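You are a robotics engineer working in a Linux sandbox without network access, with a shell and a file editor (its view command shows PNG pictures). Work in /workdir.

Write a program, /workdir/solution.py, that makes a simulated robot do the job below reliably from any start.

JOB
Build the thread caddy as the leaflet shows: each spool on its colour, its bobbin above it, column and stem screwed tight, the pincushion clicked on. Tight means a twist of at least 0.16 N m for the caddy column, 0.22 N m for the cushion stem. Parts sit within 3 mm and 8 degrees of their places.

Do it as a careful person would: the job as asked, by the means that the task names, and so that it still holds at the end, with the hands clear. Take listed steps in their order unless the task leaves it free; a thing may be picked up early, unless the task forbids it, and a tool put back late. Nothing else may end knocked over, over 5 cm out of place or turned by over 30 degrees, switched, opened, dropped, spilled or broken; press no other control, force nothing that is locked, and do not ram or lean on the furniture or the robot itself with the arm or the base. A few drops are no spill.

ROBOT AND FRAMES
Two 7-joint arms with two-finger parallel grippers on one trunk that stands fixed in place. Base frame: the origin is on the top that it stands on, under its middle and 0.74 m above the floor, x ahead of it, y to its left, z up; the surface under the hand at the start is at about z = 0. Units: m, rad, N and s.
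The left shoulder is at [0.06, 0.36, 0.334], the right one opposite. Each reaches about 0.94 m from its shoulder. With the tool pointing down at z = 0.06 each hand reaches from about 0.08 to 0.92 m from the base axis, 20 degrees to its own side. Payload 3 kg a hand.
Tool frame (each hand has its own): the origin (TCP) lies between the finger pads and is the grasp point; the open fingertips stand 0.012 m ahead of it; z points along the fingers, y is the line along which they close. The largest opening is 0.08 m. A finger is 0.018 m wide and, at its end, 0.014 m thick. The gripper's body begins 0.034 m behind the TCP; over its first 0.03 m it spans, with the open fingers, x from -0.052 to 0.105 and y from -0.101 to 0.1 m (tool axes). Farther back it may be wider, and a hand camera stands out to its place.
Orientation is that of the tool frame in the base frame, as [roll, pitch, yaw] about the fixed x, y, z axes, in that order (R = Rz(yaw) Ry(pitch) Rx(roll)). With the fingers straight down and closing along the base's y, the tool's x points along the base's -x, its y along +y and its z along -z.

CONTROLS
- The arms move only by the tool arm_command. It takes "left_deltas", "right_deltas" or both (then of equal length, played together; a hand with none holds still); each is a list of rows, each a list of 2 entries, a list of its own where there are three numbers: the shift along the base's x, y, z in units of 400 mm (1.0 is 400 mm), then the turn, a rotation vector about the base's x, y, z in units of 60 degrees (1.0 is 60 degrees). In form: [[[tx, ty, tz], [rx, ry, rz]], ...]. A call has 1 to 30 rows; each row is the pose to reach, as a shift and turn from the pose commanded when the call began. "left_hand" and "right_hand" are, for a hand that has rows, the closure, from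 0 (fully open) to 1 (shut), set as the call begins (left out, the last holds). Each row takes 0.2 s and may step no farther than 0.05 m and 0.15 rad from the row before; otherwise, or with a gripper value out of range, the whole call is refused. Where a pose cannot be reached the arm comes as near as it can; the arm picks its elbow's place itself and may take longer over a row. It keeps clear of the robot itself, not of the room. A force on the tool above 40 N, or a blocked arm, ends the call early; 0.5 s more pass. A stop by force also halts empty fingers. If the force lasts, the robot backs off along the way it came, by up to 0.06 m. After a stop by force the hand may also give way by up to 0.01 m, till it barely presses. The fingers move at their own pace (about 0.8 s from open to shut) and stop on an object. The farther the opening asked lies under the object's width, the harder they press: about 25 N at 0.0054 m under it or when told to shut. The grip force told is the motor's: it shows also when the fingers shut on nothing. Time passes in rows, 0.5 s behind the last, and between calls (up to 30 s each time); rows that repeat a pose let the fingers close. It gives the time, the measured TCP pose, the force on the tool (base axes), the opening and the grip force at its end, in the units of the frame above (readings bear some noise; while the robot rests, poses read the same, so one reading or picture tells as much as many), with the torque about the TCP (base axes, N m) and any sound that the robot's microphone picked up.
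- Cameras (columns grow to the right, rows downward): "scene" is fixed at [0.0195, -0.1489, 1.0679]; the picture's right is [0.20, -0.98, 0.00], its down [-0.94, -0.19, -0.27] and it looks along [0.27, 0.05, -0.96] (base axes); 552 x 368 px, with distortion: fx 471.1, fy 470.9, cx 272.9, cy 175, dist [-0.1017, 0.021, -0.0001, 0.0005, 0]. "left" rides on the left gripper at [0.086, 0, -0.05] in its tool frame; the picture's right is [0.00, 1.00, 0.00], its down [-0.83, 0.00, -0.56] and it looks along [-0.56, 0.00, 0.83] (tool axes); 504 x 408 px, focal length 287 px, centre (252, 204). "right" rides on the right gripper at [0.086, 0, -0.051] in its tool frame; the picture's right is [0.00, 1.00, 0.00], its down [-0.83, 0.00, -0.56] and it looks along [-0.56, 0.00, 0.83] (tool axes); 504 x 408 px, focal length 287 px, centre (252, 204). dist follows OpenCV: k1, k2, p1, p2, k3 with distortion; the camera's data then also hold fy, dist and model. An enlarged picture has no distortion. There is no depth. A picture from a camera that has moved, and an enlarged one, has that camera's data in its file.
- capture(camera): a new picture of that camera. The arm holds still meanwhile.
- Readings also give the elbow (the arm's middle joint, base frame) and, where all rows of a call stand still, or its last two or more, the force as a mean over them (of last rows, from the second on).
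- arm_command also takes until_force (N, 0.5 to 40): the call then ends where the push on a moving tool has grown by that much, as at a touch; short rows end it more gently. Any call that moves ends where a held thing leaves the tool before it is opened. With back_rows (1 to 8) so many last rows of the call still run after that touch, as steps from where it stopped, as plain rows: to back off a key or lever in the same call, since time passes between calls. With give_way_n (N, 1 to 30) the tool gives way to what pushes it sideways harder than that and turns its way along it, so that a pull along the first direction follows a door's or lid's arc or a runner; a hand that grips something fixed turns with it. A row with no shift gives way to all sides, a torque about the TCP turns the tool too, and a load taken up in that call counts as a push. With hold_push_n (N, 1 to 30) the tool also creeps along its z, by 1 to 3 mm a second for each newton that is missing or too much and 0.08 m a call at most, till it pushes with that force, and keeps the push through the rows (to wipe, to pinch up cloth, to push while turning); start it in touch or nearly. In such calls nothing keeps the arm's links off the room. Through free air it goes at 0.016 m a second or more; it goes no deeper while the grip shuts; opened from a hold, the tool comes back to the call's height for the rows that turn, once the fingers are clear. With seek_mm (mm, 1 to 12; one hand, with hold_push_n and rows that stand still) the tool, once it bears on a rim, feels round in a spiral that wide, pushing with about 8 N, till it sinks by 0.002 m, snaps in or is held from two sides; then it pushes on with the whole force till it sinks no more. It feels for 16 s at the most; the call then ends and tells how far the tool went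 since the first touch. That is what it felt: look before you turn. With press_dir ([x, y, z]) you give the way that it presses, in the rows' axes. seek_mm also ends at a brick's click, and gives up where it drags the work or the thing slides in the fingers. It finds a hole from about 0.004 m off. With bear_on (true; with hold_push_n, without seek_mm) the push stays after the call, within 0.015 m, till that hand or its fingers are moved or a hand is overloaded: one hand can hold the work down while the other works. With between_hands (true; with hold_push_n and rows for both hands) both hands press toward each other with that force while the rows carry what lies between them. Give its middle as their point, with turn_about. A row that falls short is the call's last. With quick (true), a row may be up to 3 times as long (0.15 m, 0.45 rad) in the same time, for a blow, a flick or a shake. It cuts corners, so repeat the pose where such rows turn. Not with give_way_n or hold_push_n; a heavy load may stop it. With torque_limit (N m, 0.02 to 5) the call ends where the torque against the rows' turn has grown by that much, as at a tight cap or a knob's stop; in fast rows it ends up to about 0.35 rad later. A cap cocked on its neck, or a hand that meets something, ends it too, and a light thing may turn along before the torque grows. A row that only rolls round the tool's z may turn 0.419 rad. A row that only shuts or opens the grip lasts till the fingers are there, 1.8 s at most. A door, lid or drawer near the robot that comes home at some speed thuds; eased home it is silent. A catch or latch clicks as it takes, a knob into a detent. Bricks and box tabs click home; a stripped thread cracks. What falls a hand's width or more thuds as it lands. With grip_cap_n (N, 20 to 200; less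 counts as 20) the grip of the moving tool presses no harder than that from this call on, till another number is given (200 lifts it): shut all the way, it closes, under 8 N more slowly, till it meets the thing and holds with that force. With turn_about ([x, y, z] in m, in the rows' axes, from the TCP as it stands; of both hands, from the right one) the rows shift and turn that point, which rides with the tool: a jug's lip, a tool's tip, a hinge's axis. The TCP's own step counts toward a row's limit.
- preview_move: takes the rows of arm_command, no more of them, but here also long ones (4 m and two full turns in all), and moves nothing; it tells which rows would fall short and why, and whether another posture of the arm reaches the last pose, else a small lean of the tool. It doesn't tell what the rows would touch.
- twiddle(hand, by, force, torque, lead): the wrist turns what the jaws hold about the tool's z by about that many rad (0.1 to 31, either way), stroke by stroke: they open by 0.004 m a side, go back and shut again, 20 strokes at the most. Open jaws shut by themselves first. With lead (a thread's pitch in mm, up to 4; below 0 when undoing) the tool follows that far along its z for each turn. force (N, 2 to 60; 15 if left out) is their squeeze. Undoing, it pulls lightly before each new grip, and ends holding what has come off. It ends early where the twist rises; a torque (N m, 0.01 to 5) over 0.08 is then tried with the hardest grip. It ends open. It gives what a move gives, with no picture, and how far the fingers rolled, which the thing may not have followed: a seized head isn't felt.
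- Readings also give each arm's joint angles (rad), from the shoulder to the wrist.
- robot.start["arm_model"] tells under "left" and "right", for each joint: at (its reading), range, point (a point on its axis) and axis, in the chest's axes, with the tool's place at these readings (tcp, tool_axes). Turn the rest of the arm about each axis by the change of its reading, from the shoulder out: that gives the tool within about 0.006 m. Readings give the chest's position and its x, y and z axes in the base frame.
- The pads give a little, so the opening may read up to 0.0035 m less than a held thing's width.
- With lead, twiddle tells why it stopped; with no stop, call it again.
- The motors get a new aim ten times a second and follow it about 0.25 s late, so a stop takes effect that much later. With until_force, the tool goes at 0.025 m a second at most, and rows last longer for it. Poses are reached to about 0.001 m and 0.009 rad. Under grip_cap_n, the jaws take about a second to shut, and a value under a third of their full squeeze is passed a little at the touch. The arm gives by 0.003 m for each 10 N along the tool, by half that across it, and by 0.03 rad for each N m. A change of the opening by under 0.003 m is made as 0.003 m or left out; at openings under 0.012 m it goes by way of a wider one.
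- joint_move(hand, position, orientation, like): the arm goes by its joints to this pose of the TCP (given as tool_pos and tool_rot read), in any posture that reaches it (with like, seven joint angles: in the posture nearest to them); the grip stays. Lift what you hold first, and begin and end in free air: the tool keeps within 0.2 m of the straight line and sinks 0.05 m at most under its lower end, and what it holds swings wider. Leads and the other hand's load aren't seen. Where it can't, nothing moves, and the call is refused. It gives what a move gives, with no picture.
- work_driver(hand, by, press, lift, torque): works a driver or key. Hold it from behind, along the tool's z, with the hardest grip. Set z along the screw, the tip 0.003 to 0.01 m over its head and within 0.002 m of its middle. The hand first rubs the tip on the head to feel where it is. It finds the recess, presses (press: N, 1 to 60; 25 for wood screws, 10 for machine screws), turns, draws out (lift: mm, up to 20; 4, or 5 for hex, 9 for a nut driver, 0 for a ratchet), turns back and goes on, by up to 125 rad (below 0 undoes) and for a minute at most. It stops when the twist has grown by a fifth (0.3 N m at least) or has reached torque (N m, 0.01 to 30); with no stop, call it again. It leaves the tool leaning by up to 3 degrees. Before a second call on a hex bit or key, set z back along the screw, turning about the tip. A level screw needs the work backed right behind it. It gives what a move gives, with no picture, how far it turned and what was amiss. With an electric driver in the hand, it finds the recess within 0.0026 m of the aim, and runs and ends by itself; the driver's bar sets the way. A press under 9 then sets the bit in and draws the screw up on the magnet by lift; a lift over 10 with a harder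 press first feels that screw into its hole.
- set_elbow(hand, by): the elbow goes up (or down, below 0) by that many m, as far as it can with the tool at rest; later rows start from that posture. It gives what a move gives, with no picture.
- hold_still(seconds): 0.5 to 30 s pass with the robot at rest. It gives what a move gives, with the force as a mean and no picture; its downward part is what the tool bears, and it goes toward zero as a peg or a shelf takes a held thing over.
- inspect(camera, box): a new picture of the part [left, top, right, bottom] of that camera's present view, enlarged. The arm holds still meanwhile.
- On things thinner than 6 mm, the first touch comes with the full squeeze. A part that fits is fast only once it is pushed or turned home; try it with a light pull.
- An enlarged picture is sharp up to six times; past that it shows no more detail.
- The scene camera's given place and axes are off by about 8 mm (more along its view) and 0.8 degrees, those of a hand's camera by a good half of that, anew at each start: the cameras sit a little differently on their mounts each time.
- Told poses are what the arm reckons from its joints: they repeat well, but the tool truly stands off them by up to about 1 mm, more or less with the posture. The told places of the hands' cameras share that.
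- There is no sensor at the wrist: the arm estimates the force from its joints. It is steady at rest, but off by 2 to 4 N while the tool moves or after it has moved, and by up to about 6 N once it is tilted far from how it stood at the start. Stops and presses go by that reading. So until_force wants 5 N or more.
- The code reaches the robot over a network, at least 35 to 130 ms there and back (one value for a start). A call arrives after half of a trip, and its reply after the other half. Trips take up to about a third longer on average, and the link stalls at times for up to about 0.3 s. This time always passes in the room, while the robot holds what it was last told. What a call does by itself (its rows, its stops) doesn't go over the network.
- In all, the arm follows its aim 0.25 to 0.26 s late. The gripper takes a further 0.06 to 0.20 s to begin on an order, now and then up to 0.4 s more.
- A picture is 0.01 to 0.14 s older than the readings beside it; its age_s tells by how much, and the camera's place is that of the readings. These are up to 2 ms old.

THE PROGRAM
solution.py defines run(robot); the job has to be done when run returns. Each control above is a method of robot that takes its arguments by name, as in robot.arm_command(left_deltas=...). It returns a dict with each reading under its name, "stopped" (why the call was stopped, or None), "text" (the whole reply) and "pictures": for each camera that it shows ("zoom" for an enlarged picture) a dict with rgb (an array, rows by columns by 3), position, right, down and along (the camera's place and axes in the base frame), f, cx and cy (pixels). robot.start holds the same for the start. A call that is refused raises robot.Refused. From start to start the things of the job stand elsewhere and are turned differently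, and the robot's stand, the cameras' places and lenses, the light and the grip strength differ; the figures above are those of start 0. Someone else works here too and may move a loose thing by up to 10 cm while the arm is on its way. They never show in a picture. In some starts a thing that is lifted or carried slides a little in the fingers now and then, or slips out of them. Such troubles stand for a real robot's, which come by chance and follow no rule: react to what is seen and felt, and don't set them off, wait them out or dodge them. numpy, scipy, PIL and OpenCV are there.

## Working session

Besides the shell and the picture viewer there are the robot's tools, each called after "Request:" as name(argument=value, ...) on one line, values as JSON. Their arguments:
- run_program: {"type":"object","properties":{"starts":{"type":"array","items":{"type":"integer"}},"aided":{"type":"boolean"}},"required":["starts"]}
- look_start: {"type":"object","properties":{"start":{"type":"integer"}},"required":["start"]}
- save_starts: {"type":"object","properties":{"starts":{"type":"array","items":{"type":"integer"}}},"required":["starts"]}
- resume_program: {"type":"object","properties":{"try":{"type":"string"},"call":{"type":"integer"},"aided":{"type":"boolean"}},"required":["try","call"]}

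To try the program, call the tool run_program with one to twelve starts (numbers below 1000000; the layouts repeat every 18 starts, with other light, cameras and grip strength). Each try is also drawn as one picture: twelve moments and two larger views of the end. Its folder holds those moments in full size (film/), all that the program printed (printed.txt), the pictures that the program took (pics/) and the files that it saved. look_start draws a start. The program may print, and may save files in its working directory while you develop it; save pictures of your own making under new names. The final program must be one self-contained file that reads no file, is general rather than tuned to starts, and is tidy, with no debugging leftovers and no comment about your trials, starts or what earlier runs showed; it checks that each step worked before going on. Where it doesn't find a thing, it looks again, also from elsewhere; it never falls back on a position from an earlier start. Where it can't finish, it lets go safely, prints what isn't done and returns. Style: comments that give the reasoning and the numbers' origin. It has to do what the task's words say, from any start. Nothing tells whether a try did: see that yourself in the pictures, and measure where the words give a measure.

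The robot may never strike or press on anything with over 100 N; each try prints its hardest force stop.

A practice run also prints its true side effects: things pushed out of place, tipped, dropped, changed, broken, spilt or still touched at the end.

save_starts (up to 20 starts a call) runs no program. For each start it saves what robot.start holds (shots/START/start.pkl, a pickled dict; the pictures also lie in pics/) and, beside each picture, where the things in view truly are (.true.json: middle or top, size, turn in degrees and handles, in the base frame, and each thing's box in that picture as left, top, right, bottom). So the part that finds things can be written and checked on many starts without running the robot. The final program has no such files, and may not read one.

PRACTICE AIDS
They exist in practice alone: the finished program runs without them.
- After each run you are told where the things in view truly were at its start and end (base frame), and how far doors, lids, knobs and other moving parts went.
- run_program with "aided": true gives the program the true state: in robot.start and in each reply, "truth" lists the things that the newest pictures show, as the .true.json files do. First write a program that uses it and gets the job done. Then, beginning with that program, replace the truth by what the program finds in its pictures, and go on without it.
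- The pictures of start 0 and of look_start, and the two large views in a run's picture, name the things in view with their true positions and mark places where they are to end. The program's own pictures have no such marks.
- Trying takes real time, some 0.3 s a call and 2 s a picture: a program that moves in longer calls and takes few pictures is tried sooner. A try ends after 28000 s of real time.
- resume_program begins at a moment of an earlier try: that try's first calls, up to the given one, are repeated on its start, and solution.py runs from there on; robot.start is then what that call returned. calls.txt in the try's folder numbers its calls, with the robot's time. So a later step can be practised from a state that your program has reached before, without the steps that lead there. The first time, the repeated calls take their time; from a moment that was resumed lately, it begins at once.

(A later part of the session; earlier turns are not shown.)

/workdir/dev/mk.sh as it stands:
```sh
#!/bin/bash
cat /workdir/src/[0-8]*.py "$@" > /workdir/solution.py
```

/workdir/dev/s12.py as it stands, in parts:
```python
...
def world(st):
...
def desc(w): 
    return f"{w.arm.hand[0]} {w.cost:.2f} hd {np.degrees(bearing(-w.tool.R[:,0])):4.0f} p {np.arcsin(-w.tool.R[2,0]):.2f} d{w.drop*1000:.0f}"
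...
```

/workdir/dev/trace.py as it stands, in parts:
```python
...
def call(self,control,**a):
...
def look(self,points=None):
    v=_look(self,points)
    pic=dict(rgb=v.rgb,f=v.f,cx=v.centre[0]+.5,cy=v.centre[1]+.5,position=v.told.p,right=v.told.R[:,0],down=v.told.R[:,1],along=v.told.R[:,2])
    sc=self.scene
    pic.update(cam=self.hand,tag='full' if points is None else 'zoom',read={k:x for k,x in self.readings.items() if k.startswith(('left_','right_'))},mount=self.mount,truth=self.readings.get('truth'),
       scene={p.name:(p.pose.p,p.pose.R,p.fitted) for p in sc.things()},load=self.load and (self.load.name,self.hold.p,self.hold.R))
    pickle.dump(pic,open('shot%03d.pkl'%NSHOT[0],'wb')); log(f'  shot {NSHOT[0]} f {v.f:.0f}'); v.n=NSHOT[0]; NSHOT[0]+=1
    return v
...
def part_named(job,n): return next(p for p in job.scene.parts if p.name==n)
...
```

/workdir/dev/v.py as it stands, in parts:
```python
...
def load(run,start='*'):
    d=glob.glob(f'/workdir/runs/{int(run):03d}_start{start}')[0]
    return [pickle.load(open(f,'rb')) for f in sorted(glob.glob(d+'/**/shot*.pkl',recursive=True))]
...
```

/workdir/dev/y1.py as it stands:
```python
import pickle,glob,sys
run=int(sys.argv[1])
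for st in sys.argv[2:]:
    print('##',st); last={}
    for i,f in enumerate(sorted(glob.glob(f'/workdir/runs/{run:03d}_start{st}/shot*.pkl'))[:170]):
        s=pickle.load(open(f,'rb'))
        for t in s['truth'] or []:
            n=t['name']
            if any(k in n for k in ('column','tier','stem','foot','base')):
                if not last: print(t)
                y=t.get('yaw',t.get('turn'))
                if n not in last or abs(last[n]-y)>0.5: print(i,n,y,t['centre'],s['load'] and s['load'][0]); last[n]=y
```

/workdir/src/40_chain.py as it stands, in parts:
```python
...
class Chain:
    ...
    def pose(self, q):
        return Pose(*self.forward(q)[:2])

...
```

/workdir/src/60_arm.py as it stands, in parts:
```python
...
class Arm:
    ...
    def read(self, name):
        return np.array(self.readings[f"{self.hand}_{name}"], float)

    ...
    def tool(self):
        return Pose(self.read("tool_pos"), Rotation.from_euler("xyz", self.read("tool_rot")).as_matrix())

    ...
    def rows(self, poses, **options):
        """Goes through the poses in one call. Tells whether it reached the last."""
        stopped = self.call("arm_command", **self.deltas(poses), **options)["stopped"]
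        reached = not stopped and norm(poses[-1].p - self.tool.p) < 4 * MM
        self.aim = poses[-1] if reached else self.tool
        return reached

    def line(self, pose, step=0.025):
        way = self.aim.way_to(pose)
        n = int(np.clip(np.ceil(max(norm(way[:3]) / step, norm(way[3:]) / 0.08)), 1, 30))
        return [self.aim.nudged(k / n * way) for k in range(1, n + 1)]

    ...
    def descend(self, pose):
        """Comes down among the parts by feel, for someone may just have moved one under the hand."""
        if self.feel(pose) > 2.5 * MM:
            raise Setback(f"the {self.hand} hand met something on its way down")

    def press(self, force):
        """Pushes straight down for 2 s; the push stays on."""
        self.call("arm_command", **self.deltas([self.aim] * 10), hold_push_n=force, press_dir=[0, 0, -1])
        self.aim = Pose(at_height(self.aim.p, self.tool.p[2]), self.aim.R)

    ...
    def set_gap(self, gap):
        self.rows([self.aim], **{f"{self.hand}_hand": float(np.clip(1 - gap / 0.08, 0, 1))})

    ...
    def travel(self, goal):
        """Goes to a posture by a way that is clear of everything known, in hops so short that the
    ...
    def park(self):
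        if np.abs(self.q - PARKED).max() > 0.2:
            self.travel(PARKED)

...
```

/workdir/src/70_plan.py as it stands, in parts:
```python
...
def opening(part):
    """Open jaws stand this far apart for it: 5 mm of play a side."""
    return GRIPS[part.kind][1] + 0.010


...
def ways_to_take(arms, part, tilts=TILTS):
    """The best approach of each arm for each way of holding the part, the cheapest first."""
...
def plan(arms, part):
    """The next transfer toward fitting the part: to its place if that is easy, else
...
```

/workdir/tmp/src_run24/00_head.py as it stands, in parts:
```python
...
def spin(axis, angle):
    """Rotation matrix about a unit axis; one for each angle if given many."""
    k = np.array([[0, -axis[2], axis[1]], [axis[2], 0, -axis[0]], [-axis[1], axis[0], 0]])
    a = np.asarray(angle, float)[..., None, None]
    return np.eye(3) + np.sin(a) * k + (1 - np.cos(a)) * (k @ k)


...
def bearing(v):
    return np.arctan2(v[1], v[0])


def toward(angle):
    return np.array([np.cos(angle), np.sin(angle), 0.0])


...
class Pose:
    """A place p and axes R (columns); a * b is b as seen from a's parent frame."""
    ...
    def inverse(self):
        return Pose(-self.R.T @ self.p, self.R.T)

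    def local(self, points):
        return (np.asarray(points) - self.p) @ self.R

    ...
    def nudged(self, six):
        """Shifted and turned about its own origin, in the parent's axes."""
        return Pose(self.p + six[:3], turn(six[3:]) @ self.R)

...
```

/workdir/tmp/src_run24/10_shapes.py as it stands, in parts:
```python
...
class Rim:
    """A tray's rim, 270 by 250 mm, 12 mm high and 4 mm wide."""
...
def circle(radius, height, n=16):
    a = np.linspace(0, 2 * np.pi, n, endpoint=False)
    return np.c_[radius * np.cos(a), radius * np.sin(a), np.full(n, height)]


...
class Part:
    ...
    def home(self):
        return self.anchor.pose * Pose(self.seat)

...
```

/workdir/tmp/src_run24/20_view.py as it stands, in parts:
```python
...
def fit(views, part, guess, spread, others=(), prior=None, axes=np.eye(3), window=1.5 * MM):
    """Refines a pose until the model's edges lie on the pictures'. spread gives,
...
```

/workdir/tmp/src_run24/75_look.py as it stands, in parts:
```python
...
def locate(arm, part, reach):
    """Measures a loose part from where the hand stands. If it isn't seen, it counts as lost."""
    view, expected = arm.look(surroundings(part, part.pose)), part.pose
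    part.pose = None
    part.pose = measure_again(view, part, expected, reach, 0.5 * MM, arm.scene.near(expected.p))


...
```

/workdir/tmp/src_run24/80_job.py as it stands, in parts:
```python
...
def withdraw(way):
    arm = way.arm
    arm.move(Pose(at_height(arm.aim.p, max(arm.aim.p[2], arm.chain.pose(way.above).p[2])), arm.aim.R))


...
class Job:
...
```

```bash
cd /workdir/dev; cat > s19.py <<'E'
from s12 import *
st=int(sys.argv[1])
sc,arms=world(st)
for p in sc.parts:
    if p.name=='yellow bobbin': part=p; break
    p.pose=p.home; p.fitted=True
T=plan(arms,part); print(st,'own',part.pose.p,T and (desc(T.take),desc(T.put),T.spot and T.spot.p),flush=True)
pts=[np.array([.06,-.36,0])+r*toward(np.radians(b)) for r in (0.115,0.13) for b in range(-110,111,20)]+[0.118*toward(np.radians(b)) for b in (-100,-70,-40,-10)]
for x in pts:
    if any(np.all(np.abs(t.pose.local(x)[:2])<Rim.half+0.022) for t in sc.trays): continue
    part.pose=Pose(x); t=time.time(); T=plan(arms,part)
    print(np.round(x[:2]*1000),T and (T.part.name,desc(T.take),desc(T.put),T.spot and T.spot.p[:2]),f'{time.time()-t:.0f}s',flush=True)
E
export OMP_NUM_THREADS=1; (timeout 570 python3 s19.py 9 > ../tmp/a.txt &  timeout 570 python3 s19.py 0 > ../tmp/b.txt; wait); cat ../tmp/a.txt ../tmp/b.txt
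```

```text
9 own [ 0.18 -0.35  0.  ] ('l 2.57 hd -170 p 0.60 d0', 'l 1.30 hd  136 p 0.60 d0', None)
[  21. -468.] ('yellow bobbin', 'r 4.39 hd  -90 p -0.92 d0', 'r 1.97 hd    6 p -0.92 d0', None) 15s
[  60. -475.] ('yellow bobbin', 'r 4.45 hd  -70 p -0.92 d0', 'r 1.97 hd    6 p -0.92 d0', None) 16s
[  99. -468.] ('yellow bobbin', 'r 4.52 hd  -50 p -0.92 d0', 'r 1.97 hd    6 p -0.92 d0', None) 16s
[ 134. -448.] ('yellow bobbin', 'r 4.60 hd  -30 p -0.92 d0', 'r 1.97 hd    6 p -0.92 d0', None) 16s
[ 160. -418.] ('yellow bobbin', 'r 4.76 hd  -40 p -0.92 d0', 'r 1.97 hd    6 p -0.92 d0', None) 15s
[ 173. -380.] ('yellow bobbin', 'l 3.34 hd  170 p 0.56 d0', 'l 1.24 hd  136 p 0.56 d0', None) 14s
[ 173. -340.] None 13s
[ 160. -302.] None 13s
[ 134. -272.] None 13s
[  99. -252.] None 13s
[  60. -245.] None 13s
[  21. -252.] None 14s
[  16. -482.] ('yellow bobbin', 'r 3.17 hd -100 p -0.92 d0', 'r 1.97 hd    6 p -0.92 d0', None) 16s
[  60. -490.] ('yellow bobbin', 'r 3.09 hd  -90 p -0.92 d0', 'r 1.97 hd    6 p -0.92 d0', None) 18s
[ 104. -482.] ('yellow bobbin', 'r 3.09 hd  -70 p -0.92 d0', 'r 1.97 hd    6 p -0.92 d0', None) 18s
[ 144. -460.] ('yellow bobbin', 'r 3.17 hd  -50 p -0.92 d0', 'r 1.97 hd    6 p -0.92 d0', None) 19s
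[ 173. -425.] ('yellow bobbin', 'l 2.90 hd   20 p -0.92 d0', 'l 1.91 hd  -44 p -0.92 d0', None) 19s
[ 188. -383.] ('yellow bobbin', 'l 1.87 hd  170 p 0.50 d0', 'l 1.16 hd  136 p 0.50 d0', None) 9s
[ 188. -337.] ('yellow bobbin', 'l 1.80 hd -170 p 0.50 d0', 'l 1.16 hd  136 p 0.50 d0', None) 8s
[ 173. -295.] ('yellow bobbin', 'l 2.40 hd  170 p 0.50 d0', 'l 1.16 hd  136 p 0.50 d0', None) 9s
[ 144. -260.] ('yellow bobbin', 'l 1.94 hd -110 p 0.50 d0', 'l 1.16 hd  136 p 0.50 d0', None) 11s
[ 104. -238.] ('yellow bobbin', 'l 1.70 hd -100 p 0.50 d0', 'l 1.16 hd  136 p 0.50 d0', None) 12s
[  60. -230.] ('yellow bobbin', 'l 2.03 hd -120 p 0.50 d0', 'l 1.16 hd  136 p 0.50 d0', None) 11s
[  16. -238.] ('yellow bobbin', 'l 2.75 hd  -90 p 0.60 d0', 'l 1.30 hd  136 p 0.60 d0', None) 18s
[ -20. -116.] ('yellow bobbin', 'l 2.30 hd  130 p 0.50 d0', 'l 1.16 hd  136 p 0.50 d0', None) 6s
[  40. -111.] ('yellow bobbin', 'l 0.78 hd  110 p 0.25 d0', 'l 1.01 hd -174 p 0.25 d0', None) 1s
[ 90. -76.] ('yellow bobbin', 'l 1.02 hd  110 p 0.50 d0', 'l 1.16 hd  136 p 0.50 d0', None) 6s
[116. -20.] ('yellow bobbin', 'l 2.63 hd  160 p 0.60 d0', 'l 1.30 hd  136 p 0.60 d0', None) 2s
0 own [ 0.1  -0.47  0.  ] ('r 4.85 hd  -70 p -0.86 d0', 'r 1.83 hd    5 p -0.86 d0', None)
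[  21. -468.] ('yellow bobbin', 'r 4.40 hd  -90 p -0.92 d0', 'r 1.96 hd    5 p -0.92 d0', None) 15s
[  60. -475.] ('yellow bobbin', 'r 4.47 hd  -70 p -0.92 d0', 'r 1.96 hd    5 p -0.92 d0', None) 16s
[  99. -468.] ('yellow bobbin', 'r 4.61 hd  -60 p -0.92 d0', 'r 1.96 hd    5 p -0.92 d0', None) 17s
[ 134. -448.] ('yellow bobbin', 'r 5.29 hd  -60 p -0.92 d0', 'r 1.96 hd    5 p -0.92 d0', None) 14s
[ 160. -418.] ('yellow bobbin', 'r 5.91 hd  -20 p -0.92 d0', 'r 1.96 hd    5 p -0.92 d0', None) 13s
[ 173. -380.] ('orange bobbin', 'l 0.43 hd  -30 p 0.00 d0', 'l 1.22 hd -132 p 0.00 d0', array([ 0.36, -0.07])) 16s
[ 160. -302.] None 9s
[ 134. -272.] None 12s
[  99. -252.] None 12s
[  60. -245.] None 14s
[  21. -252.] None 14s
[  16. -482.] ('yellow bobbin', 'r 3.17 hd -100 p -0.92 d0', 'r 1.96 hd    5 p -0.92 d0', None) 16s
[  60. -490.] ('yellow bobbin', 'r 3.10 hd  -90 p -0.92 d0', 'r 1.96 hd    5 p -0.92 d0', None) 17s
[ 104. -482.] ('yellow bobbin', 'r 3.52 hd  -70 p -0.92 d0', 'r 1.96 hd    5 p -0.92 d0', None) 17s
[ 144. -460.] ('yellow bobbin', 'r 3.81 hd  -60 p -0.92 d0', 'r 1.96 hd    5 p -0.92 d0', None) 15s
[ 173. -425.] ('yellow bobbin', 'r 5.75 hd  -20 p -0.86 d0', 'r 1.83 hd    5 p -0.86 d0', None) 9s
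[ 144. -260.] None 11s
[ 104. -238.] ('yellow bobbin', 'l 4.85 hd  -80 p 0.60 d0', 'l 1.31 hd  135 p 0.60 d0', None) 14s
[  60. -230.] ('yellow bobbin', 'l 2.74 hd  -90 p 0.60 d0', 'l 1.31 hd  135 p 0.60 d0', None) 19s
[  16. -238.] ('yellow bobbin', 'l 2.75 hd  -90 p 0.60 d0', 'l 1.31 hd  135 p 0.60 d0', None) 18s
[ -20. -116.] ('yellow bobbin', 'l 2.30 hd  130 p 0.50 d0', 'l 1.17 hd  135 p 0.50 d0', None) 6s
[  40. -111.] ('yellow bobbin', 'l 0.78 hd  110 p 0.25 d0', 'l 0.98 hd  105 p 0.25 d0', None) 1s
[ 90. -76.] ('yellow bobbin', 'l 1.25 hd  120 p 0.50 d0', 'l 1.17 hd  135 p 0.50 d0', None) 2s
[116. -20.] None 3s
```

```bash
cd /workdir/dev; python3 y1.py 24 12 13 15 | grep -v "^{" | cut -c1-120; for s in 12 15; do grep -A1 -h "twidd\|hold_push" ../runs/024_start$s/log.txt | grep -v "^--" | cut -c1-330; done
```

```text
## 12
0 caddy tier -96.0 [0.369, -0.217, 0.043] None
98 caddy tier -95.0 [0.299, 0.093, 0.208] tier
101 caddy tier -96.0 [0.299, 0.092, 0.149] None
108 caddy tier -94.0 [0.299, 0.092, 0.149] None
## 13
0 caddy tier -90.0 [0.385, -0.3, 0.043] None
95 caddy tier -91.0 [0.385, -0.299, 0.152] tier
96 caddy tier -90.0 [0.288, 0.001, 0.208] tier
106 caddy tier -91.0 [0.288, 0.001, 0.149] None
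## 15
0 caddy tier -89.0 [0.414, -0.146, 0.043] None
109 caddy tier -90.0 [0.414, -0.146, 0.152] tier
110 caddy tier -97.0 [0.329, 0.142, 0.209] tier
120 caddy tier -103.0 [0.329, 0.143, 0.149] None
  c82 t142 l arm_c {'hold_push_n': 6} -> [298.7  91.6 117.7] gap 28.9 F[-1.3  0.6  3.9] g41  
  c83 t205 l twidd {'by': 30, 'force': 20, 'torque': 0.2, 'lead': 1.25} -> [299.3  91.7 115.2] gap 44.8 F[-0.6  2.1 -0.4] g0  
     TEXT fingers rolled: 16.581 strokes: 6
  c84 t253 l twidd {'by': 30, 'force': 20, 'torque': 0.2, 'lead': 1.25} -> [298.9  91.7 113.1] gap 44.8 F[0.8 2.4 0.4] g0  the twist at the wrist rose to the torque asked for
     TEXT fingers rolled: 8.133 strokes: 5
  c85 t268 l twidd {'by': 1, 'force': 20, 'torque': 0.32, 'lead': 1.25} -> [298.4  91.5 112.9] gap 44.8 F[1.1 1.7 1.7] g0  the twist at the wrist rose to the torque asked for
     TEXT fingers rolled: 0.349 strokes: 2
  c483 t797 r arm_c {'hold_push_n': 6} -> [298.3  92.4 218.2] gap 46.0 F[-0.2 -5.1  5.8] g40  
  c484 t865 r twidd {'by': 30, 'force': 20, 'torque': 0.28, 'lead': 1.25} -> [298.1  91.9 214.9] gap 70.7 F[ 1.9 -2.3  0.1] g0  
     TEXT fingers rolled: 17.453 strokes: 7
  c485 t915 r twidd {'by': 30, 'force': 20, 'torque': 0.28, 'lead': 1.25} -> [298.4  92.2 213. ] gap 70.7 F[ 1.5 -1.4  0.9] g0  the twist at the wrist rose to the torque asked for
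     TEXT fingers rolled: 7.505 strokes: 5
  c486 t930 r twidd {'by': 1, 'force': 20, 'torque': 0.32, 'lead': 1.25} -> [298.3  92.6 212.8] gap 71.1 F[ 0.4 -1.7  0.5] g0  the twist at the wrist rose to the torque asked for
     TEXT fingers rolled: 0.017 strokes: 2
  c715 t1196 l arm_c {'hold_push_n': 12} -> [300.4  90.8 233.2] gap 47.5 F[-1.2  0.7 11.2] g41  
  c716 t1198 l arm_c {'hold_push_n': 18} -> [300.3  91.1 232. ] gap 47.5 F[-7.1  5.3 20. ] g41  
     TEXT heard: snap
  c717 t1201 l arm_c {'hold_push_n': 4} -> [300.1  91.3 232. ] gap 47.5 F[-1.4 -0.1  1.5] g42  
  c718 t1202 l arm_c {'left_hand': 0.26249999999999996} -> [300.1  91.3 231.9] gap 58.5 F[-0.8 -0.7  1. ] g0  
  c78 t129 l arm_c {'hold_push_n': 6} -> [328.2 143.3 117.2] gap 28.9 F[-2.3  2.3  2.8] g32  
  c79 t196 l twidd {'by': 30, 'force': 20, 'torque': 0.2, 'lead': 1.25} -> [330.8 142.3 113.9] gap 45.1 F[-2.   0.1  0.3] g0  
     TEXT fingers rolled: 16.057 strokes: 6
  c80 t247 l twidd {'by': 30, 'force': 20, 'torque': 0.2, 'lead': 1.25} -> [330.1 141.8 111.2] gap 45.1 F[-0.5  1.7  0. ] g0  the twist at the wrist rose to the torque asked for
     TEXT fingers rolled: 8.587 strokes: 5
  c81 t255 l twidd {'by': 1, 'force': 20, 'torque': 0.32, 'lead': 1.25} -> [330.6 141.4 111.2] gap 47.1 F[0.  2.5 0.5] g0  
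     TEXT fingers rolled: 0.995 strokes: 1
  c522 t826 r arm_c {'hold_push_n': 6} -> [328.6 143.1 219.8] gap 46.8 F[-2.1 -2.   5.4] g32  
  c523 t892 r twidd {'by': 30, 'force': 20, 'torque': 0.28, 'lead': 1.25} -> [328.7 143.  216.5] gap 71.0 F[-1.4 -0.2  0.4] g0  
     TEXT fingers rolled: 19.722 strokes: 7
  c524 t930 r twidd {'by': 30, 'force': 20, 'torque': 0.28, 'lead': 1.25} -> [328.9 143.  215.1] gap 70.7 F[-0.8  1.1  0.3] g0  the twist at the wrist rose to the torque asked for
     TEXT fingers rolled: 5.271 strokes: 4
  c525 t943 r twidd {'by': 1, 'force': 20, 'torque': 0.32, 'lead': 1.25} -> [329.1 143.1 214.8] gap 71.0 F[0.9 0.4 0.1] g0  the twist at the wrist rose to the torque asked for
     TEXT fingers rolled: 0.035 strokes: 2
  c766 t1248 l arm_c {'hold_push_n': 12} -> [329.4 142.2 233.1] gap 47.8 F[-4.   4.1 12.7] g32  
  c767 t1251 l arm_c {'hold_push_n': 18} -> [329.6 142.4 232.9] gap 47.8 F[-5.5  5.2 17.4] g32  
  c768 t1254 l arm_c {'hold_push_n': 24} -> [329.3 142.6 231.9] gap 47.8 F[-7.9  7.6 23.3] g32  
     TEXT heard: snap
  c769 t1256 l arm_c {'hold_push_n': 4} -> [329.1 142.7 231.9] gap 47.8 F[-2.   2.7  5.7] g32  
  c770 t1258 l arm_c {'left_hand': 0.26249999999999996} -> [329.  142.8 231.8] gap 58.8 F[-0.6  0.9 -0.5] g0  
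```

```bash
cd /workdir; ls runs/024_start15/film | tail -5; python3 - <<'E'
import cv2,numpy as np
a=cv2.imread('start0/pics/000_scene.png'); print(a.shape)
b=cv2.imread('runs/024_start15/film.png'); print(b.shape)
b=cv2.resize(b[690:900,240:480],None,fx=4,fy=4,interpolation=cv2.INTER_CUBIC)
a=cv2.resize(a,None,fx=840/a.shape[0],fy=840/a.shape[0],interpolation=cv2.INTER_CUBIC)
cv2.imwrite('tmp/a.png',np.hstack([a[:,200:1200],b]))
E
```

```text
07_530s.png
08_658s.png
09_811s.png
10_1164s.png
11_1266s.png
(368, 552, 3)
(1000, 1280, 3)
```

View /workdir/tmp/a.png

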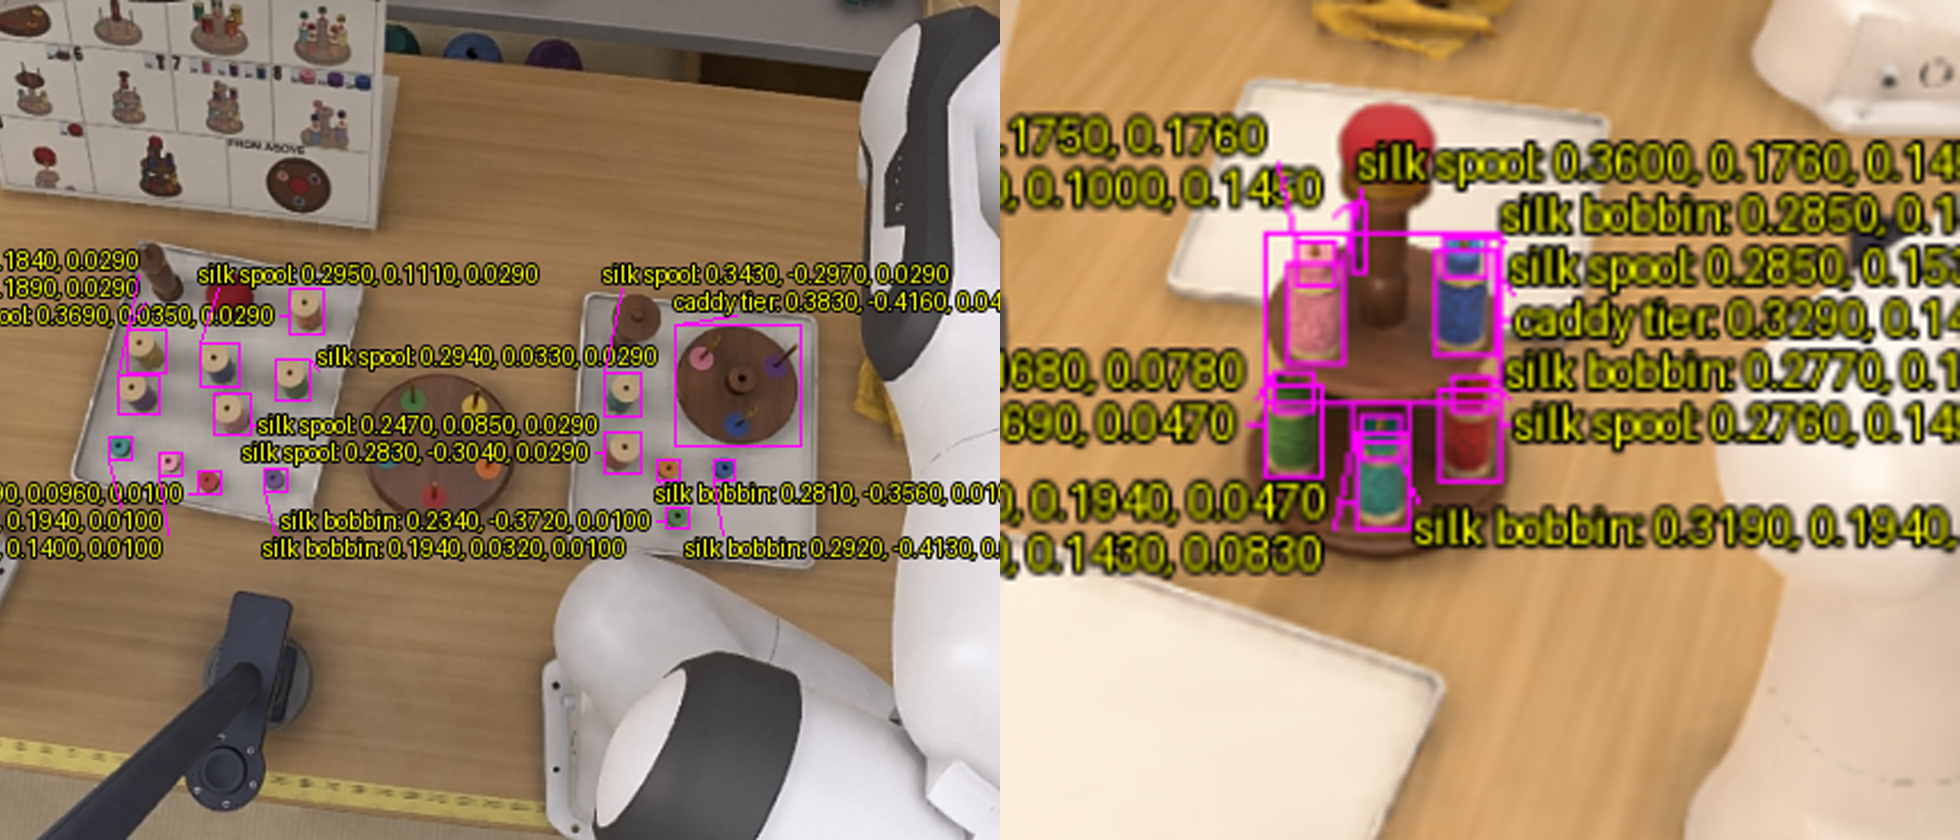

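```bash
cd /workdir; for d in runs/0{15,17,21,24}_start*; do echo -n "$d: "; grep -h "hold_push" $d/log.txt | head -1 | grep -o " g[0-9]*"; done 2>/dev/null | paste -sd' '; cat dev/e11.py; python3 - <<'E'
import pickle
for i in (20,22,118,119,120,121):
    s=pickle.load(open(f'runs/024_start15/shot{i:03d}.pkl','rb')); print(i,s['tag'],[t['name'].split()[-1] for t in s['truth']])
E
ls runs; cat runs/018*/printed.txt | cut -c1-250 | head -70
```

```text
runs/015_start18:  g  g43 runs/015_start20:  g  g25 runs/015_start22:  g  g38 runs/015_start26:  g  g34 runs/017_start18:  g  g43 runs/017_start20:  g  g24 runs/017_start22:  g  g38 runs/017_start5:  g  g32 runs/021_start22: runs/024_start12:  g  g41 runs/024_start13:  g  g41 runs/024_start15:  g  g32 runs/024_start9:  g  g34


def run(robot):
    s=robot.start
    hand=min(HANDS,key=lambda h:s[h+'_tool_pos'][2])
    def say(tag,r):
        R=Rotation.from_euler('xyz',r[hand+'_tool_rot']).as_matrix()
        print(f"{tag} t{r['time']:.0f} yaw {np.degrees(bearing(R[:,0])):.2f} Mz {r[hand+'_moment'][2]} gap {r[hand+'_finger_gap']} g {r[hand+'_grasp_force']}",r['stopped'] or '',[l for l in r['text'].split('\n') if not l.startswith(('left','right','chest','time','head'))])
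        return r
    def cmd(rz,n=3,**k): return say(f'rz {rz}',robot.arm_command(**{hand+'_deltas':[[[0,0,0],[0,0,rz/(np.pi/3)*(i+1)/n]] for i in range(n)]},**k))
    def truth():
        r=robot.inspect(camera=hand,box=[210,170,294,238])
        print('  truth',[(t['name'],t['yaw'],t['centre']) for t in r.get('truth',[]) if 'column' in t['name']])
    truth()
    cmd(0,grip_cap_n=20)
    say('tw .32 cap20',robot.twiddle(hand=hand,by=1,force=20,torque=.32,lead=1.25)); truth()
    say('tw .32 cap20',robot.twiddle(hand=hand,by=20,force=20,torque=.32,lead=1.25)); truth()
    cmd(0,grip_cap_n=200)
    say('tw .32',robot.twiddle(hand=hand,by=1,force=20,torque=.32,lead=1.25)); truth()
    say('tw .9',robot.twiddle(hand=hand,by=1,force=20,torque=.9,lead=1.25)); truth()
20 zoom ['tier', 'spool', 'bobbin', 'spool', 'bobbin', 'spool', 'bobbin', 'spool', 'bobbin', 'spool', 'bobbin', 'spool', 'bobbin', 'spool', 'bobbin', 'spool']
22 zoom ['tier', 'spool', 'bobbin', 'spool', 'bobbin', 'spool', 'bobbin', 'spool', 'bobbin', 'spool', 'bobbin', 'spool', 'bobbin', 'spool', 'bobbin', 'spool']
118 zoom ['tier', 'spool', 'bobbin', 'spool', 'bobbin', 'spool', 'bobbin', 'spool', 'bobbin', 'spool', 'bobbin', 'spool', 'bobbin', 'spool', 'bobbin', 'spool']
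119 zoom ['tier', 'spool', 'bobbin', 'spool', 'bobbin', 'spool', 'bobbin', 'spool', 'bobbin', 'spool', 'bobbin', 'spool', 'bobbin', 'spool', 'bobbin', 'spool']
120 zoom ['tier', 'spool', 'bobbin', 'spool', 'bobbin', 'spool', 'bobbin', 'spool', 'bobbin', 'spool', 'bobbin', 'spool', 'bobbin', 'spool', 'bobbin', 'spool']
121 zoom ['tier', 'spool', 'bobbin', 'spool', 'bobbin', 'spool', 'bobbin', 'spool', 'bobbin', 'spool', 'bobbin', 'spool', 'bobbin', 'spool', 'bobbin', 'spool']
002_start3
003_start3
004_start3
005_start3
006_start3
007_start3
008_start3
009_start0
009_start7
010_start1
010_start10
010_start11
010_start14
010_start16
010_start17
010_start2
010_start4
010_start6
010_start8
011_start3
012_start0
012_start1
012_start2
012_start3
013_start3
014_start3
015_start18
015_start20
015_start22
015_start26
016_start18
017_start18
017_start20
017_start22
017_start5
018_start22
019_start22
021_start22
022_start22
023_start22
024_start12
024_start13
024_start15
024_start9
['stopped', 'text', 'time', 'left_tool_pos', 'left_tool_rot', 'left_ft_force', 'left_mean force', 'left_moment', 'left_finger_gap', 'left_grasp_force', 'left_joint angles', 'left_elbow', 'right_tool_pos', 'right_tool_rot', 'right_ft_force', 'right_me
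  truth [('caddy tier', -84.0), ('caddy column', 162.0)] 16
rz 0.000 yaw -74.60 M [0.12, -0.12, 0.06] F [-0.3, -0.2, -1.5] gap 0.045 q7 -0.405  []
rz 0.000 yaw -74.60 M [0.09, -0.13, 0.06] F [-0.3, 0.0, -1.3] gap 0.0284 q7 -0.405  []
rz 0.000 yaw -74.60 M [0.09, -0.14, 0.06] F [-0.4, 0.1, -1.4] gap 0.0284 q7 -0.405  []
rz -0.004 yaw -74.60 M [0.09, -0.13, 0.07] F [-0.3, 0.0, -1.5] gap 0.0284 q7 -0.405  []
rz -0.004 yaw -74.60 M [0.12, -0.13, 0.06] F [-0.4, -0.2, -1.5] gap 0.0284 q7 -0.405  []
rz -0.004 yaw -74.77 M [0.1, -0.14, 0.25] F [-0.3, -0.1, -1.4] gap 0.0284 q7 -0.403  []
rz -0.004 yaw -74.89 M [0.1, -0.14, 0.27] F [-0.3, -0.1, -1.2] gap 0.0284 q7 -0.4  []
rz -0.004 yaw -75.11 M [0.08, -0.14, 0.28] F [-0.2, 0.2, -1.3] gap 0.0284 q7 -0.398  []
rz -0.004 yaw -75.17 M [0.11, -0.13, 0.27] F [-0.2, -0.1, -1.3] gap 0.0284 q7 -0.396  []
rz -0.004 yaw -75.29 M [0.1, -0.12, 0.27] F [-0.2, -0.1, -1.2] gap 0.0284 q7 -0.394  []
rz -0.004 yaw -76.03 M [0.17, -0.12, 0.29] F [0.2, -0.6, -0.8] gap 0.0284 q7 -0.384  []
rz -0.004 yaw -76.03 M [0.18, -0.1, 0.28] F [0.3, -0.7, -0.8] gap 0.0284 q7 -0.384  []
rz -0.004 yaw -76.09 M [0.17, -0.12, 0.29] F [0.3, -0.5, -0.9] gap 0.0284 q7 -0.382  []
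  truth [('caddy tier', -84.0), ('caddy column', 160.0)] 16
rz -0.004 yaw -76.72 M [0.12, -0.05, 0.23] F [0.6, -0.4, -0.3] gap 0.0284 q7 -0.372  []
rz -0.004 yaw -76.72 M [0.13, -0.06, 0.22] F [0.5, -0.4, -0.5] gap 0.0284 q7 -0.372  []
rz -0.004 yaw -76.78 M [0.13, -0.06, 0.27] F [0.7, -0.6, -0.4] gap 0.0284 q7 -0.37  []
rz -0.004 yaw -77.41 M [0.13, -0.01, 0.29] F [1.1, -0.5, -0.7] gap 0.0284 q7 -0.361  []
rz -0.004 yaw -77.41 M [0.12, 0.0, 0.29] F [1.1, -0.3, -0.8] gap 0.0284 q7 -0.361  []
rz -0.004 yaw -77.41 M [0.14, 0.01, 0.29] F [1.2, -0.5, -0.8] gap 0.0284 q7 -0.361  []
rz -0.004 yaw -77.98 M [0.21, -0.07, 0.31] F [0.2, -1.4, -1.2] gap 0.0284 q7 -0.351  []
rz -0.004 yaw -77.98 M [0.2, -0.06, 0.3] F [0.2, -1.5, -1.1] gap 0.0284 q7 -0.351  []
rz -0.004 yaw -78.09 M [0.19, -0.04, 0.32] F [0.3, -1.4, -1.1] gap 0.0284 q7 -0.351  []
rz -0.004 yaw -78.67 M [0.2, -0.01, 0.29] F [0.8, -1.3, -0.4] gap 0.0284 q7 -0.34  []
  truth [('caddy tier', -84.0), ('caddy column', 158.0)] 16
rz -0.015 yaw -79.24 M [0.27, -0.04, 0.31] F [0.7, -1.9, 0.1] gap 0.0284 q7 -0.332  []
rz -0.015 yaw -80.33 M [0.14, -0.06, 0.3] F [0.8, -0.8, -0.6] gap 0.0284 q7 -0.314  []
rz -0.015 yaw -81.19 M [0.18, -0.16, 0.31] F [0.0, -1.1, -0.3] gap 0.0284 q7 -0.3  []
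rz -0.015 yaw -81.70 M [0.07, -0.23, 0.29] F [-0.8, -0.3, 0.6] gap 0.0284 q7 -0.291  []
rz -0.015 yaw -82.79 M [0.02, -0.25, 0.29] F [-0.6, 0.0, 0.6] gap 0.0284 q7 -0.276  []
rz -0.015 yaw -83.71 M [0.02, -0.31, 0.32] F [-1.3, -0.4, -0.5] gap 0.0284 q7 -0.262  []
rz -0.015 yaw -84.63 M [-0.07, -0.18, 0.32] F [0.1, 0.5, -0.2] gap 0.0284 q7 -0.246  []
rz -0.015 yaw -85.43 M [-0.1, -0.22, 0.31] F [-0.4, 0.7, -0.6] gap 0.0284 q7 -0.234  []
rz -0.015 yaw -86.29 M [-0.04, -0.17, 0.33] F [0.3, 0.1, 0.2] gap 0.0284 q7 -0.218  []
rz -0.015 yaw -87.20 M [-0.04, -0.21, 0.34] F [-0.1, 0.1, 0.0] gap 0.0284 q7 -0.204  []
  truth [('caddy tier', -84.0), ('caddy column', 149.0)] 16
rz -0.015 yaw -88.01 M [-0.07, -0.19, 0.37] F [0.1, -0.3, -0.5] gap 0.0284 q7 -0.192  []
rz -0.015 yaw -88.69 M [-0.03, -0.22, 0.38] F [-0.2, -0.6, 0.8] gap 0.0284 q7 -0.182  []
rz -0.015 yaw -89.50 M [-0.09, -0.06, 0.42] F [0.9, -0.3, -0.5] gap 0.0284 q7 -0.169  []
rz -0.015 yaw -90.41 M [-0.23, -0.15, 0.43] F [0.3, 0.4, -0.9] gap 0.0284 q7 -0.157  []
rz -0.015 yaw -91.10 M [-0.23, -0.12, 0.45] F [0.7, 0.3, -0.7] gap 0.0288 q7 -0.145  []
rz -0.015 yaw -91.79 M [-0.12, -0.13, 0.47] F [0.4, -0.3, -0.6] gap 0.0288 q7 -0.134  []
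rz -0.015 yaw -92.82 M [-0.15, -0.1, 0.5] F [0.8, -0.3, -1.0] gap 0.0288 q7 -0.119  []
rz -0.015 yaw -93.62 M [-0.2, -0.08, 0.41] F [0.1, 0.7, 0.4] gap 0.0284 q7 -0.108  []
rz -0.015 yaw -94.42 M [-0.06, -0.07, 0.43] F [0.4, 0.1, -0.2] gap 0.0288 q7 -0.098  []
rz -0.015 yaw -95.68 M [0.01, -0.07, 0.32] F [1.0, -2.1, -0.1] gap 0.0288 q7 -0.075  []
  truth [('caddy tier', -84.0), ('caddy column', 148.0)] 16
rz -0.015 yaw -96.31 M [-0.04, 0.03, 0.35] F [1.2, -0.4, 0.4] gap 0.0288 q7 -0.066  []
rz -0.015 yaw -97.40 M [-0.08, -0.01, 0.38] F [0.9, 0.8, -0.2] gap 0.0288 q7 -0.049  []
rz -0.015 yaw -98.49 M [-0.06, -0.1, 0.17] F [0.1, 0.1, -0.1] gap 0.0288 q7 -0.026  []
rz -0.015 yaw -98.89 M [-0.09, -0.16, 0.32] F [-0.6, -0.4, -0.5] gap 0.0288 q7 -0.021  []
rz -0.015 yaw -99.92 M [-0.03, -0.06, 0.31] F [0.3, -0.1, -0.3] gap 0.0288 q7 -0.007  []
  truth [('caddy tier', -84.0), ('caddy column', 148.0)] 16
rz 0.000 yaw -100.38 M [0.07, -0.06, 0.0] F [0.3, -0.6, -0.7] gap 0.0558 q7 0.002  []
rz 0.000 yaw -100.38 M [0.06, -0.06, 0.0] F [0.3, -0.5, -0.6] gap 0.0558 q7 0.002  []
```

```bash
cd /workdir; cat runs/019*/printed.txt | cut -c1-250; for s in 017_start20 017_start5 017_start18 017_start22 015_start20; do echo "# $s"; grep -A1 -h "twidd" runs/$s/log.txt | grep -v "^--" | cut -c1-230 | sed 's/-> .*g0//' | head -14; done; cd dev; python3 y1.py 17 20 5 18 22 | grep -v "^{" | grep -v column | cut -c1-120;  python3 y1.py 15 22 26 | grep -v "^{" | grep -v column | cut -c1-120
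```

```text
  truth [('caddy column', 162.0, [0.252, 0.252, 0.083])]
rz 0 t276 yaw -74.60 Mz 0.06 gap 0.045 g 0.1  []
tw .32 cap20 t292 yaw -95.28 Mz 0.17 gap 0.0454 g 0.0  ['fingers rolled: 0.995', 'strokes: 2']
  truth [('caddy column', 149.0, [0.252, 0.252, 0.083])]
tw .32 cap20 t321 yaw -88.29 Mz -0.11 gap 0.0457 g 0.1 the twist at the wrist rose to the torque asked for ['fingers rolled: 2.967', 'strokes: 4', 'stopped: the twist at the wrist rose to the torque asked for']
  truth [('caddy column', 149.0, [0.252, 0.252, 0.083])]
rz 0 t322 yaw -88.29 Mz -0.11 gap 0.0457 g 0.1  []
tw .32 t339 yaw -150.63 Mz -0.04 gap 0.045 g 0.1  ['fingers rolled: 0.995', 'strokes: 2']
  truth [('caddy column', 149.0, [0.252, 0.252, 0.083])]
tw .9 t347 yaw 151.89 Mz 0.02 gap 0.045 g 0.1  ['fingers rolled: 0.995', 'strokes: 1']
  truth [('caddy column', 149.0, [0.252, 0.252, 0.083])]
# 017_start20
  c77 t196 l twidd {'by': 20, 'force': 20, 'torque': 0.2, 'lead': 1.25}   
     TEXT fingers rolled: 19.024 strokes: 7
  c78 t232 l twidd {'by': 20, 'force': 20, 'torque': 0.2, 'lead': 1.25}   the twist at the wrist rose to the torque asked for
     TEXT fingers rolled: 5.428 strokes: 4
  c494 t767 r twidd {'by': 20, 'force': 20, 'torque': 0.28, 'lead': 1.25}   
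     TEXT fingers rolled: 16.93 strokes: 6
  c495 t815 r twidd {'by': 20, 'force': 20, 'torque': 0.28, 'lead': 1.25}   the twist at the wrist rose to the torque asked for
     TEXT fingers rolled: 8.133 strokes: 5
# 017_start5
  c78 t196 l twidd {'by': 20, 'force': 20, 'torque': 0.2, 'lead': 1.25}   
     TEXT fingers rolled: 15.708 strokes: 6
  c79 t244 l twidd {'by': 20, 'force': 20, 'torque': 0.2, 'lead': 1.25}   the twist at the wrist rose to the torque asked for
     TEXT fingers rolled: 8.587 strokes: 5
  c471 t738 r twidd {'by': 20, 'force': 20, 'torque': 0.28, 'lead': 1.25}   
     TEXT fingers rolled: 16.93 strokes: 6
  c472 t788 r twidd {'by': 20, 'force': 20, 'torque': 0.28, 'lead': 1.25}   the twist at the wrist rose to the torque asked for
     TEXT fingers rolled: 8.133 strokes: 5
# 017_start18
  c79 t202 l twidd {'by': 20, 'force': 20, 'torque': 0.2, 'lead': 1.25}   
     TEXT fingers rolled: 17.628 strokes: 7
  c80 t250 l twidd {'by': 20, 'force': 20, 'torque': 0.2, 'lead': 1.25}   the twist at the wrist rose to the torque asked for
     TEXT fingers rolled: 7.243 strokes: 5
  c491 t814 l twidd {'by': 20, 'force': 20, 'torque': 0.28, 'lead': 1.25}   
     TEXT fingers rolled: 19.199 strokes: 7
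  c492 t853 l twidd {'by': 20, 'force': 20, 'torque': 0.28, 'lead': 1.25}   the twist at the wrist rose to the torque asked for
     TEXT fingers rolled: 5.445 strokes: 4
# 017_start22
  c103 t228 r twidd {'by': 20, 'force': 20, 'torque': 0.2, 'lead': 1.25}   
     TEXT fingers rolled: 18.5 strokes: 7
  c104 t275 r twidd {'by': 20, 'force': 20, 'torque': 0.2, 'lead': 1.25}   the twist at the wrist rose to the torque asked for
     TEXT fingers rolled: 6.353 strokes: 5
  c629 t988 r twidd {'by': 20, 'force': 20, 'torque': 0.28, 'lead': 1.25}   
     TEXT fingers rolled: 19.024 strokes: 7
  c630 t1036 r twidd {'by': 20, 'force': 20, 'torque': 0.28, 'lead': 1.25}   the twist at the wrist rose to the torque asked for
     TEXT fingers rolled: 6.126 strokes: 5
# 015_start20
  c77 t196 l twidd {'by': 20, 'force': 20, 'torque': 0.2, 'lead': 1.25}   
     TEXT fingers rolled: 16.232 strokes: 6
  c78 t244 l twidd {'by': 20, 'force': 20, 'torque': 0.2, 'lead': 1.25}   the twist at the wrist rose to the torque asked for
     TEXT fingers rolled: 8.587 strokes: 5
## 20
0 caddy tier -79.0 [0.446, -0.255, 0.043] None
101 caddy tier -87.0 [0.315, 0.02, 0.208] tier
104 caddy tier -86.0 [0.314, 0.02, 0.149] None
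111 caddy tier -84.0 [0.314, 0.02, 0.149] None
160 caddy tier -83.0 [0.249, -0.794, 0.629] None
164 caddy tier -71.0 [0.396, -0.301, 0.275] cushion
166 caddy tier 109.0 [0.421, 0.202, 0.285] cushion
168 caddy tier -82.0 [0.246, -0.79, 0.627] None
## 5
0 caddy tier -104.0 [0.389, -0.234, 0.043] None
97 caddy tier -92.0 [0.312, 0.079, 0.207] tier
98 caddy tier -91.0 [0.398, 0.129, 0.208] tier
100 caddy tier -92.0 [0.311, 0.079, 0.149] None
107 caddy tier -95.0 [0.311, 0.079, 0.149] None
166 caddy tier 111.0 [0.397, 0.452, 0.277] cushion
167 caddy tier 112.0 [0.399, 0.12, 0.277] cushion
168 caddy tier -69.0 [0.425, -0.002, 0.287] cushion
## 18
0 caddy tier -85.0 [0.383, -0.416, 0.043] None
100 caddy tier -86.0 [0.256, -0.126, 0.208] tier
110 caddy tier -88.0 [0.257, -0.125, 0.149] None
168 caddy tier -21.0 [0.396, 0.449, 0.277] cushion
## 22
0 caddy tier -84.0 [0.385, -0.035, 0.043] None
128 caddy tier -83.0 [0.322, 0.291, 0.207] tier
130 caddy tier -84.0 [0.252, 0.252, 0.149] None
137 caddy tier -96.0 [0.252, 0.252, 0.149] None
## 22
0 caddy tier -84.0 [0.385, -0.035, 0.043] None
## 26
0 caddy tier -85.0 [0.362, -0.19, 0.043] None
100 caddy tier -92.0 [0.273, 0.092, 0.209] tier
103 caddy tier -91.0 [0.273, 0.09, 0.149] None
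110 caddy tier -94.0 [0.274, 0.09, 0.149] None
```

```bash
cd /workdir; python3 - <<'E'
import pickle,glob
for d in sorted(glob.glob('runs/0[12][2457]_start*')):
    o=''
    for f in sorted(glob.glob(d+'/shot*.pkl'))[:125]:
        t=pickle.load(open(f,'rb')).get('truth') or []
        n=[x['name'] for x in t]; o+='S' if 'cushion stem' in n else 'c' if 'caddy column' in n else '.'
    print(d[5:],o)
E
```

```text
012_start0 .........................................
012_start1 ....................................................
012_start2 .................................................................
012_start3 .................................................................
014_start3 
015_start18 .............................................................................................................................
015_start20 .............................................................................................................................
015_start22 c............................................................................................................................
015_start26 .............................................................................................................................
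017_start18 .............................................................................................................................
017_start20 .............................................................................................................................
017_start22 c..c.........................................................................................................................
017_start5 .............................................................................................................................
022_start22 c.......................................................
024_start12 .............................................................................................................................
024_start13 .............................................................................................................................
024_start15 .............................................................................................................................
024_start9 ................................................................................................
```

```bash
cd /workdir; cat > dev/e15.py <<'E'


def tr(arm,tag):
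    part=arm.scene.parts[12] if arm.scene.tier.fitted else arm.scene.parts[0]
    v=arm.look(part.home(circle(0.026,part.face)))
    print(tag,'shot',v.n,'rolled',arm.readings.get('fingers rolled'),'strokes',arm.readings.get('strokes'),LASTSTOP[0],'heard',arm.heard.strip(),[(t['name'].split()[-1],t['yaw']) for t in arm.readings['truth'] if 'silk' not in t['name']],flush=True)
LASTSTOP=['']
def screw(arm):
    part=arm.load
    def tw(by,torque,force=20):
        r=arm.call('twiddle',hand=arm.hand,by=by,force=force,torque=torque,lead=1.25); arm.aim=arm.tool
        LASTSTOP[0]=(r['stopped'] or '-')[:40]; tr(arm,f'{part.kind} by {by} tq {torque} f {force}')
        return 'rose' in LASTSTOP[0]
    def probe(n):
        arm.set_gap(0); out=[]
        for i in range(n):
            arm.rows([arm.aim.nudged(np.r_[0,0,0,0,0,-0.04*k/2]) for k in (1,2)]); m=arm.read('moment')[2]
            out.append(f"{np.degrees(bearing(arm.tool.R[:,0])):.0f}:{m:.2f}")
            if m>0.5: break
        print('  probe g',arm.read('grasp_force'),' '.join(out)); arm.set_gap(opening(part)+0.005); LASTSTOP[0]=''; tr(arm,'  after probe')
    arm.press(6); print('grip',arm.read('grasp_force')); tr(arm,'pressed')
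    if part.kind=='column':
        any(tw(30,0.2) for _ in range(4)); tw(1,0.32,60); probe(8)
    elif not STAGE:
        any(tw(6,0.28) for _ in range(9)); tw(1,0.32,60); tw(1,0.38,60)
    else:
        probe(6)
        for tq in (0.44,0.55,0.7,1.0): tw(0.6,tq,60)
STAGE=[]
def run(robot):
    job=Job(robot); sc=job.scene
    for n in ('column','tier','stem'):
        if not job.fit(part_named(job,n)): return
    tier,stem=sc.tier,part_named(job,'stem')
    way=ways_to_take(job.arms,tier)[0]; arm=way.arm; print(desc(way))
    arm.other.park(); arm.set_gap(opening(tier)); arm.travel(way.above)
    locate(arm,tier,0.004); pose=tier.pose; tool=pose*way.hold.inverse()
    arm.descend(tool); arm.set_gap(0); tr(arm,'tier gripped')
    for a in (-2,-4,-6,0,3):
        arm.rows(arm.line(pose*Pose(0*Z,spin(Z,np.radians(a)))*way.hold.inverse(),0.001)); print('  F',arm.read('ft_force')); tr(arm,f'tier turned {a}')
    arm.set_gap(opening(tier)); withdraw(way); tr(arm,'tier left')
    STAGE.append(1); stem.fitted=False; job.fit(stem)
E
dev/mk.sh dev/trace.py dev/e15.py; python3 -c "import solution"
```

```text
(no output)
```

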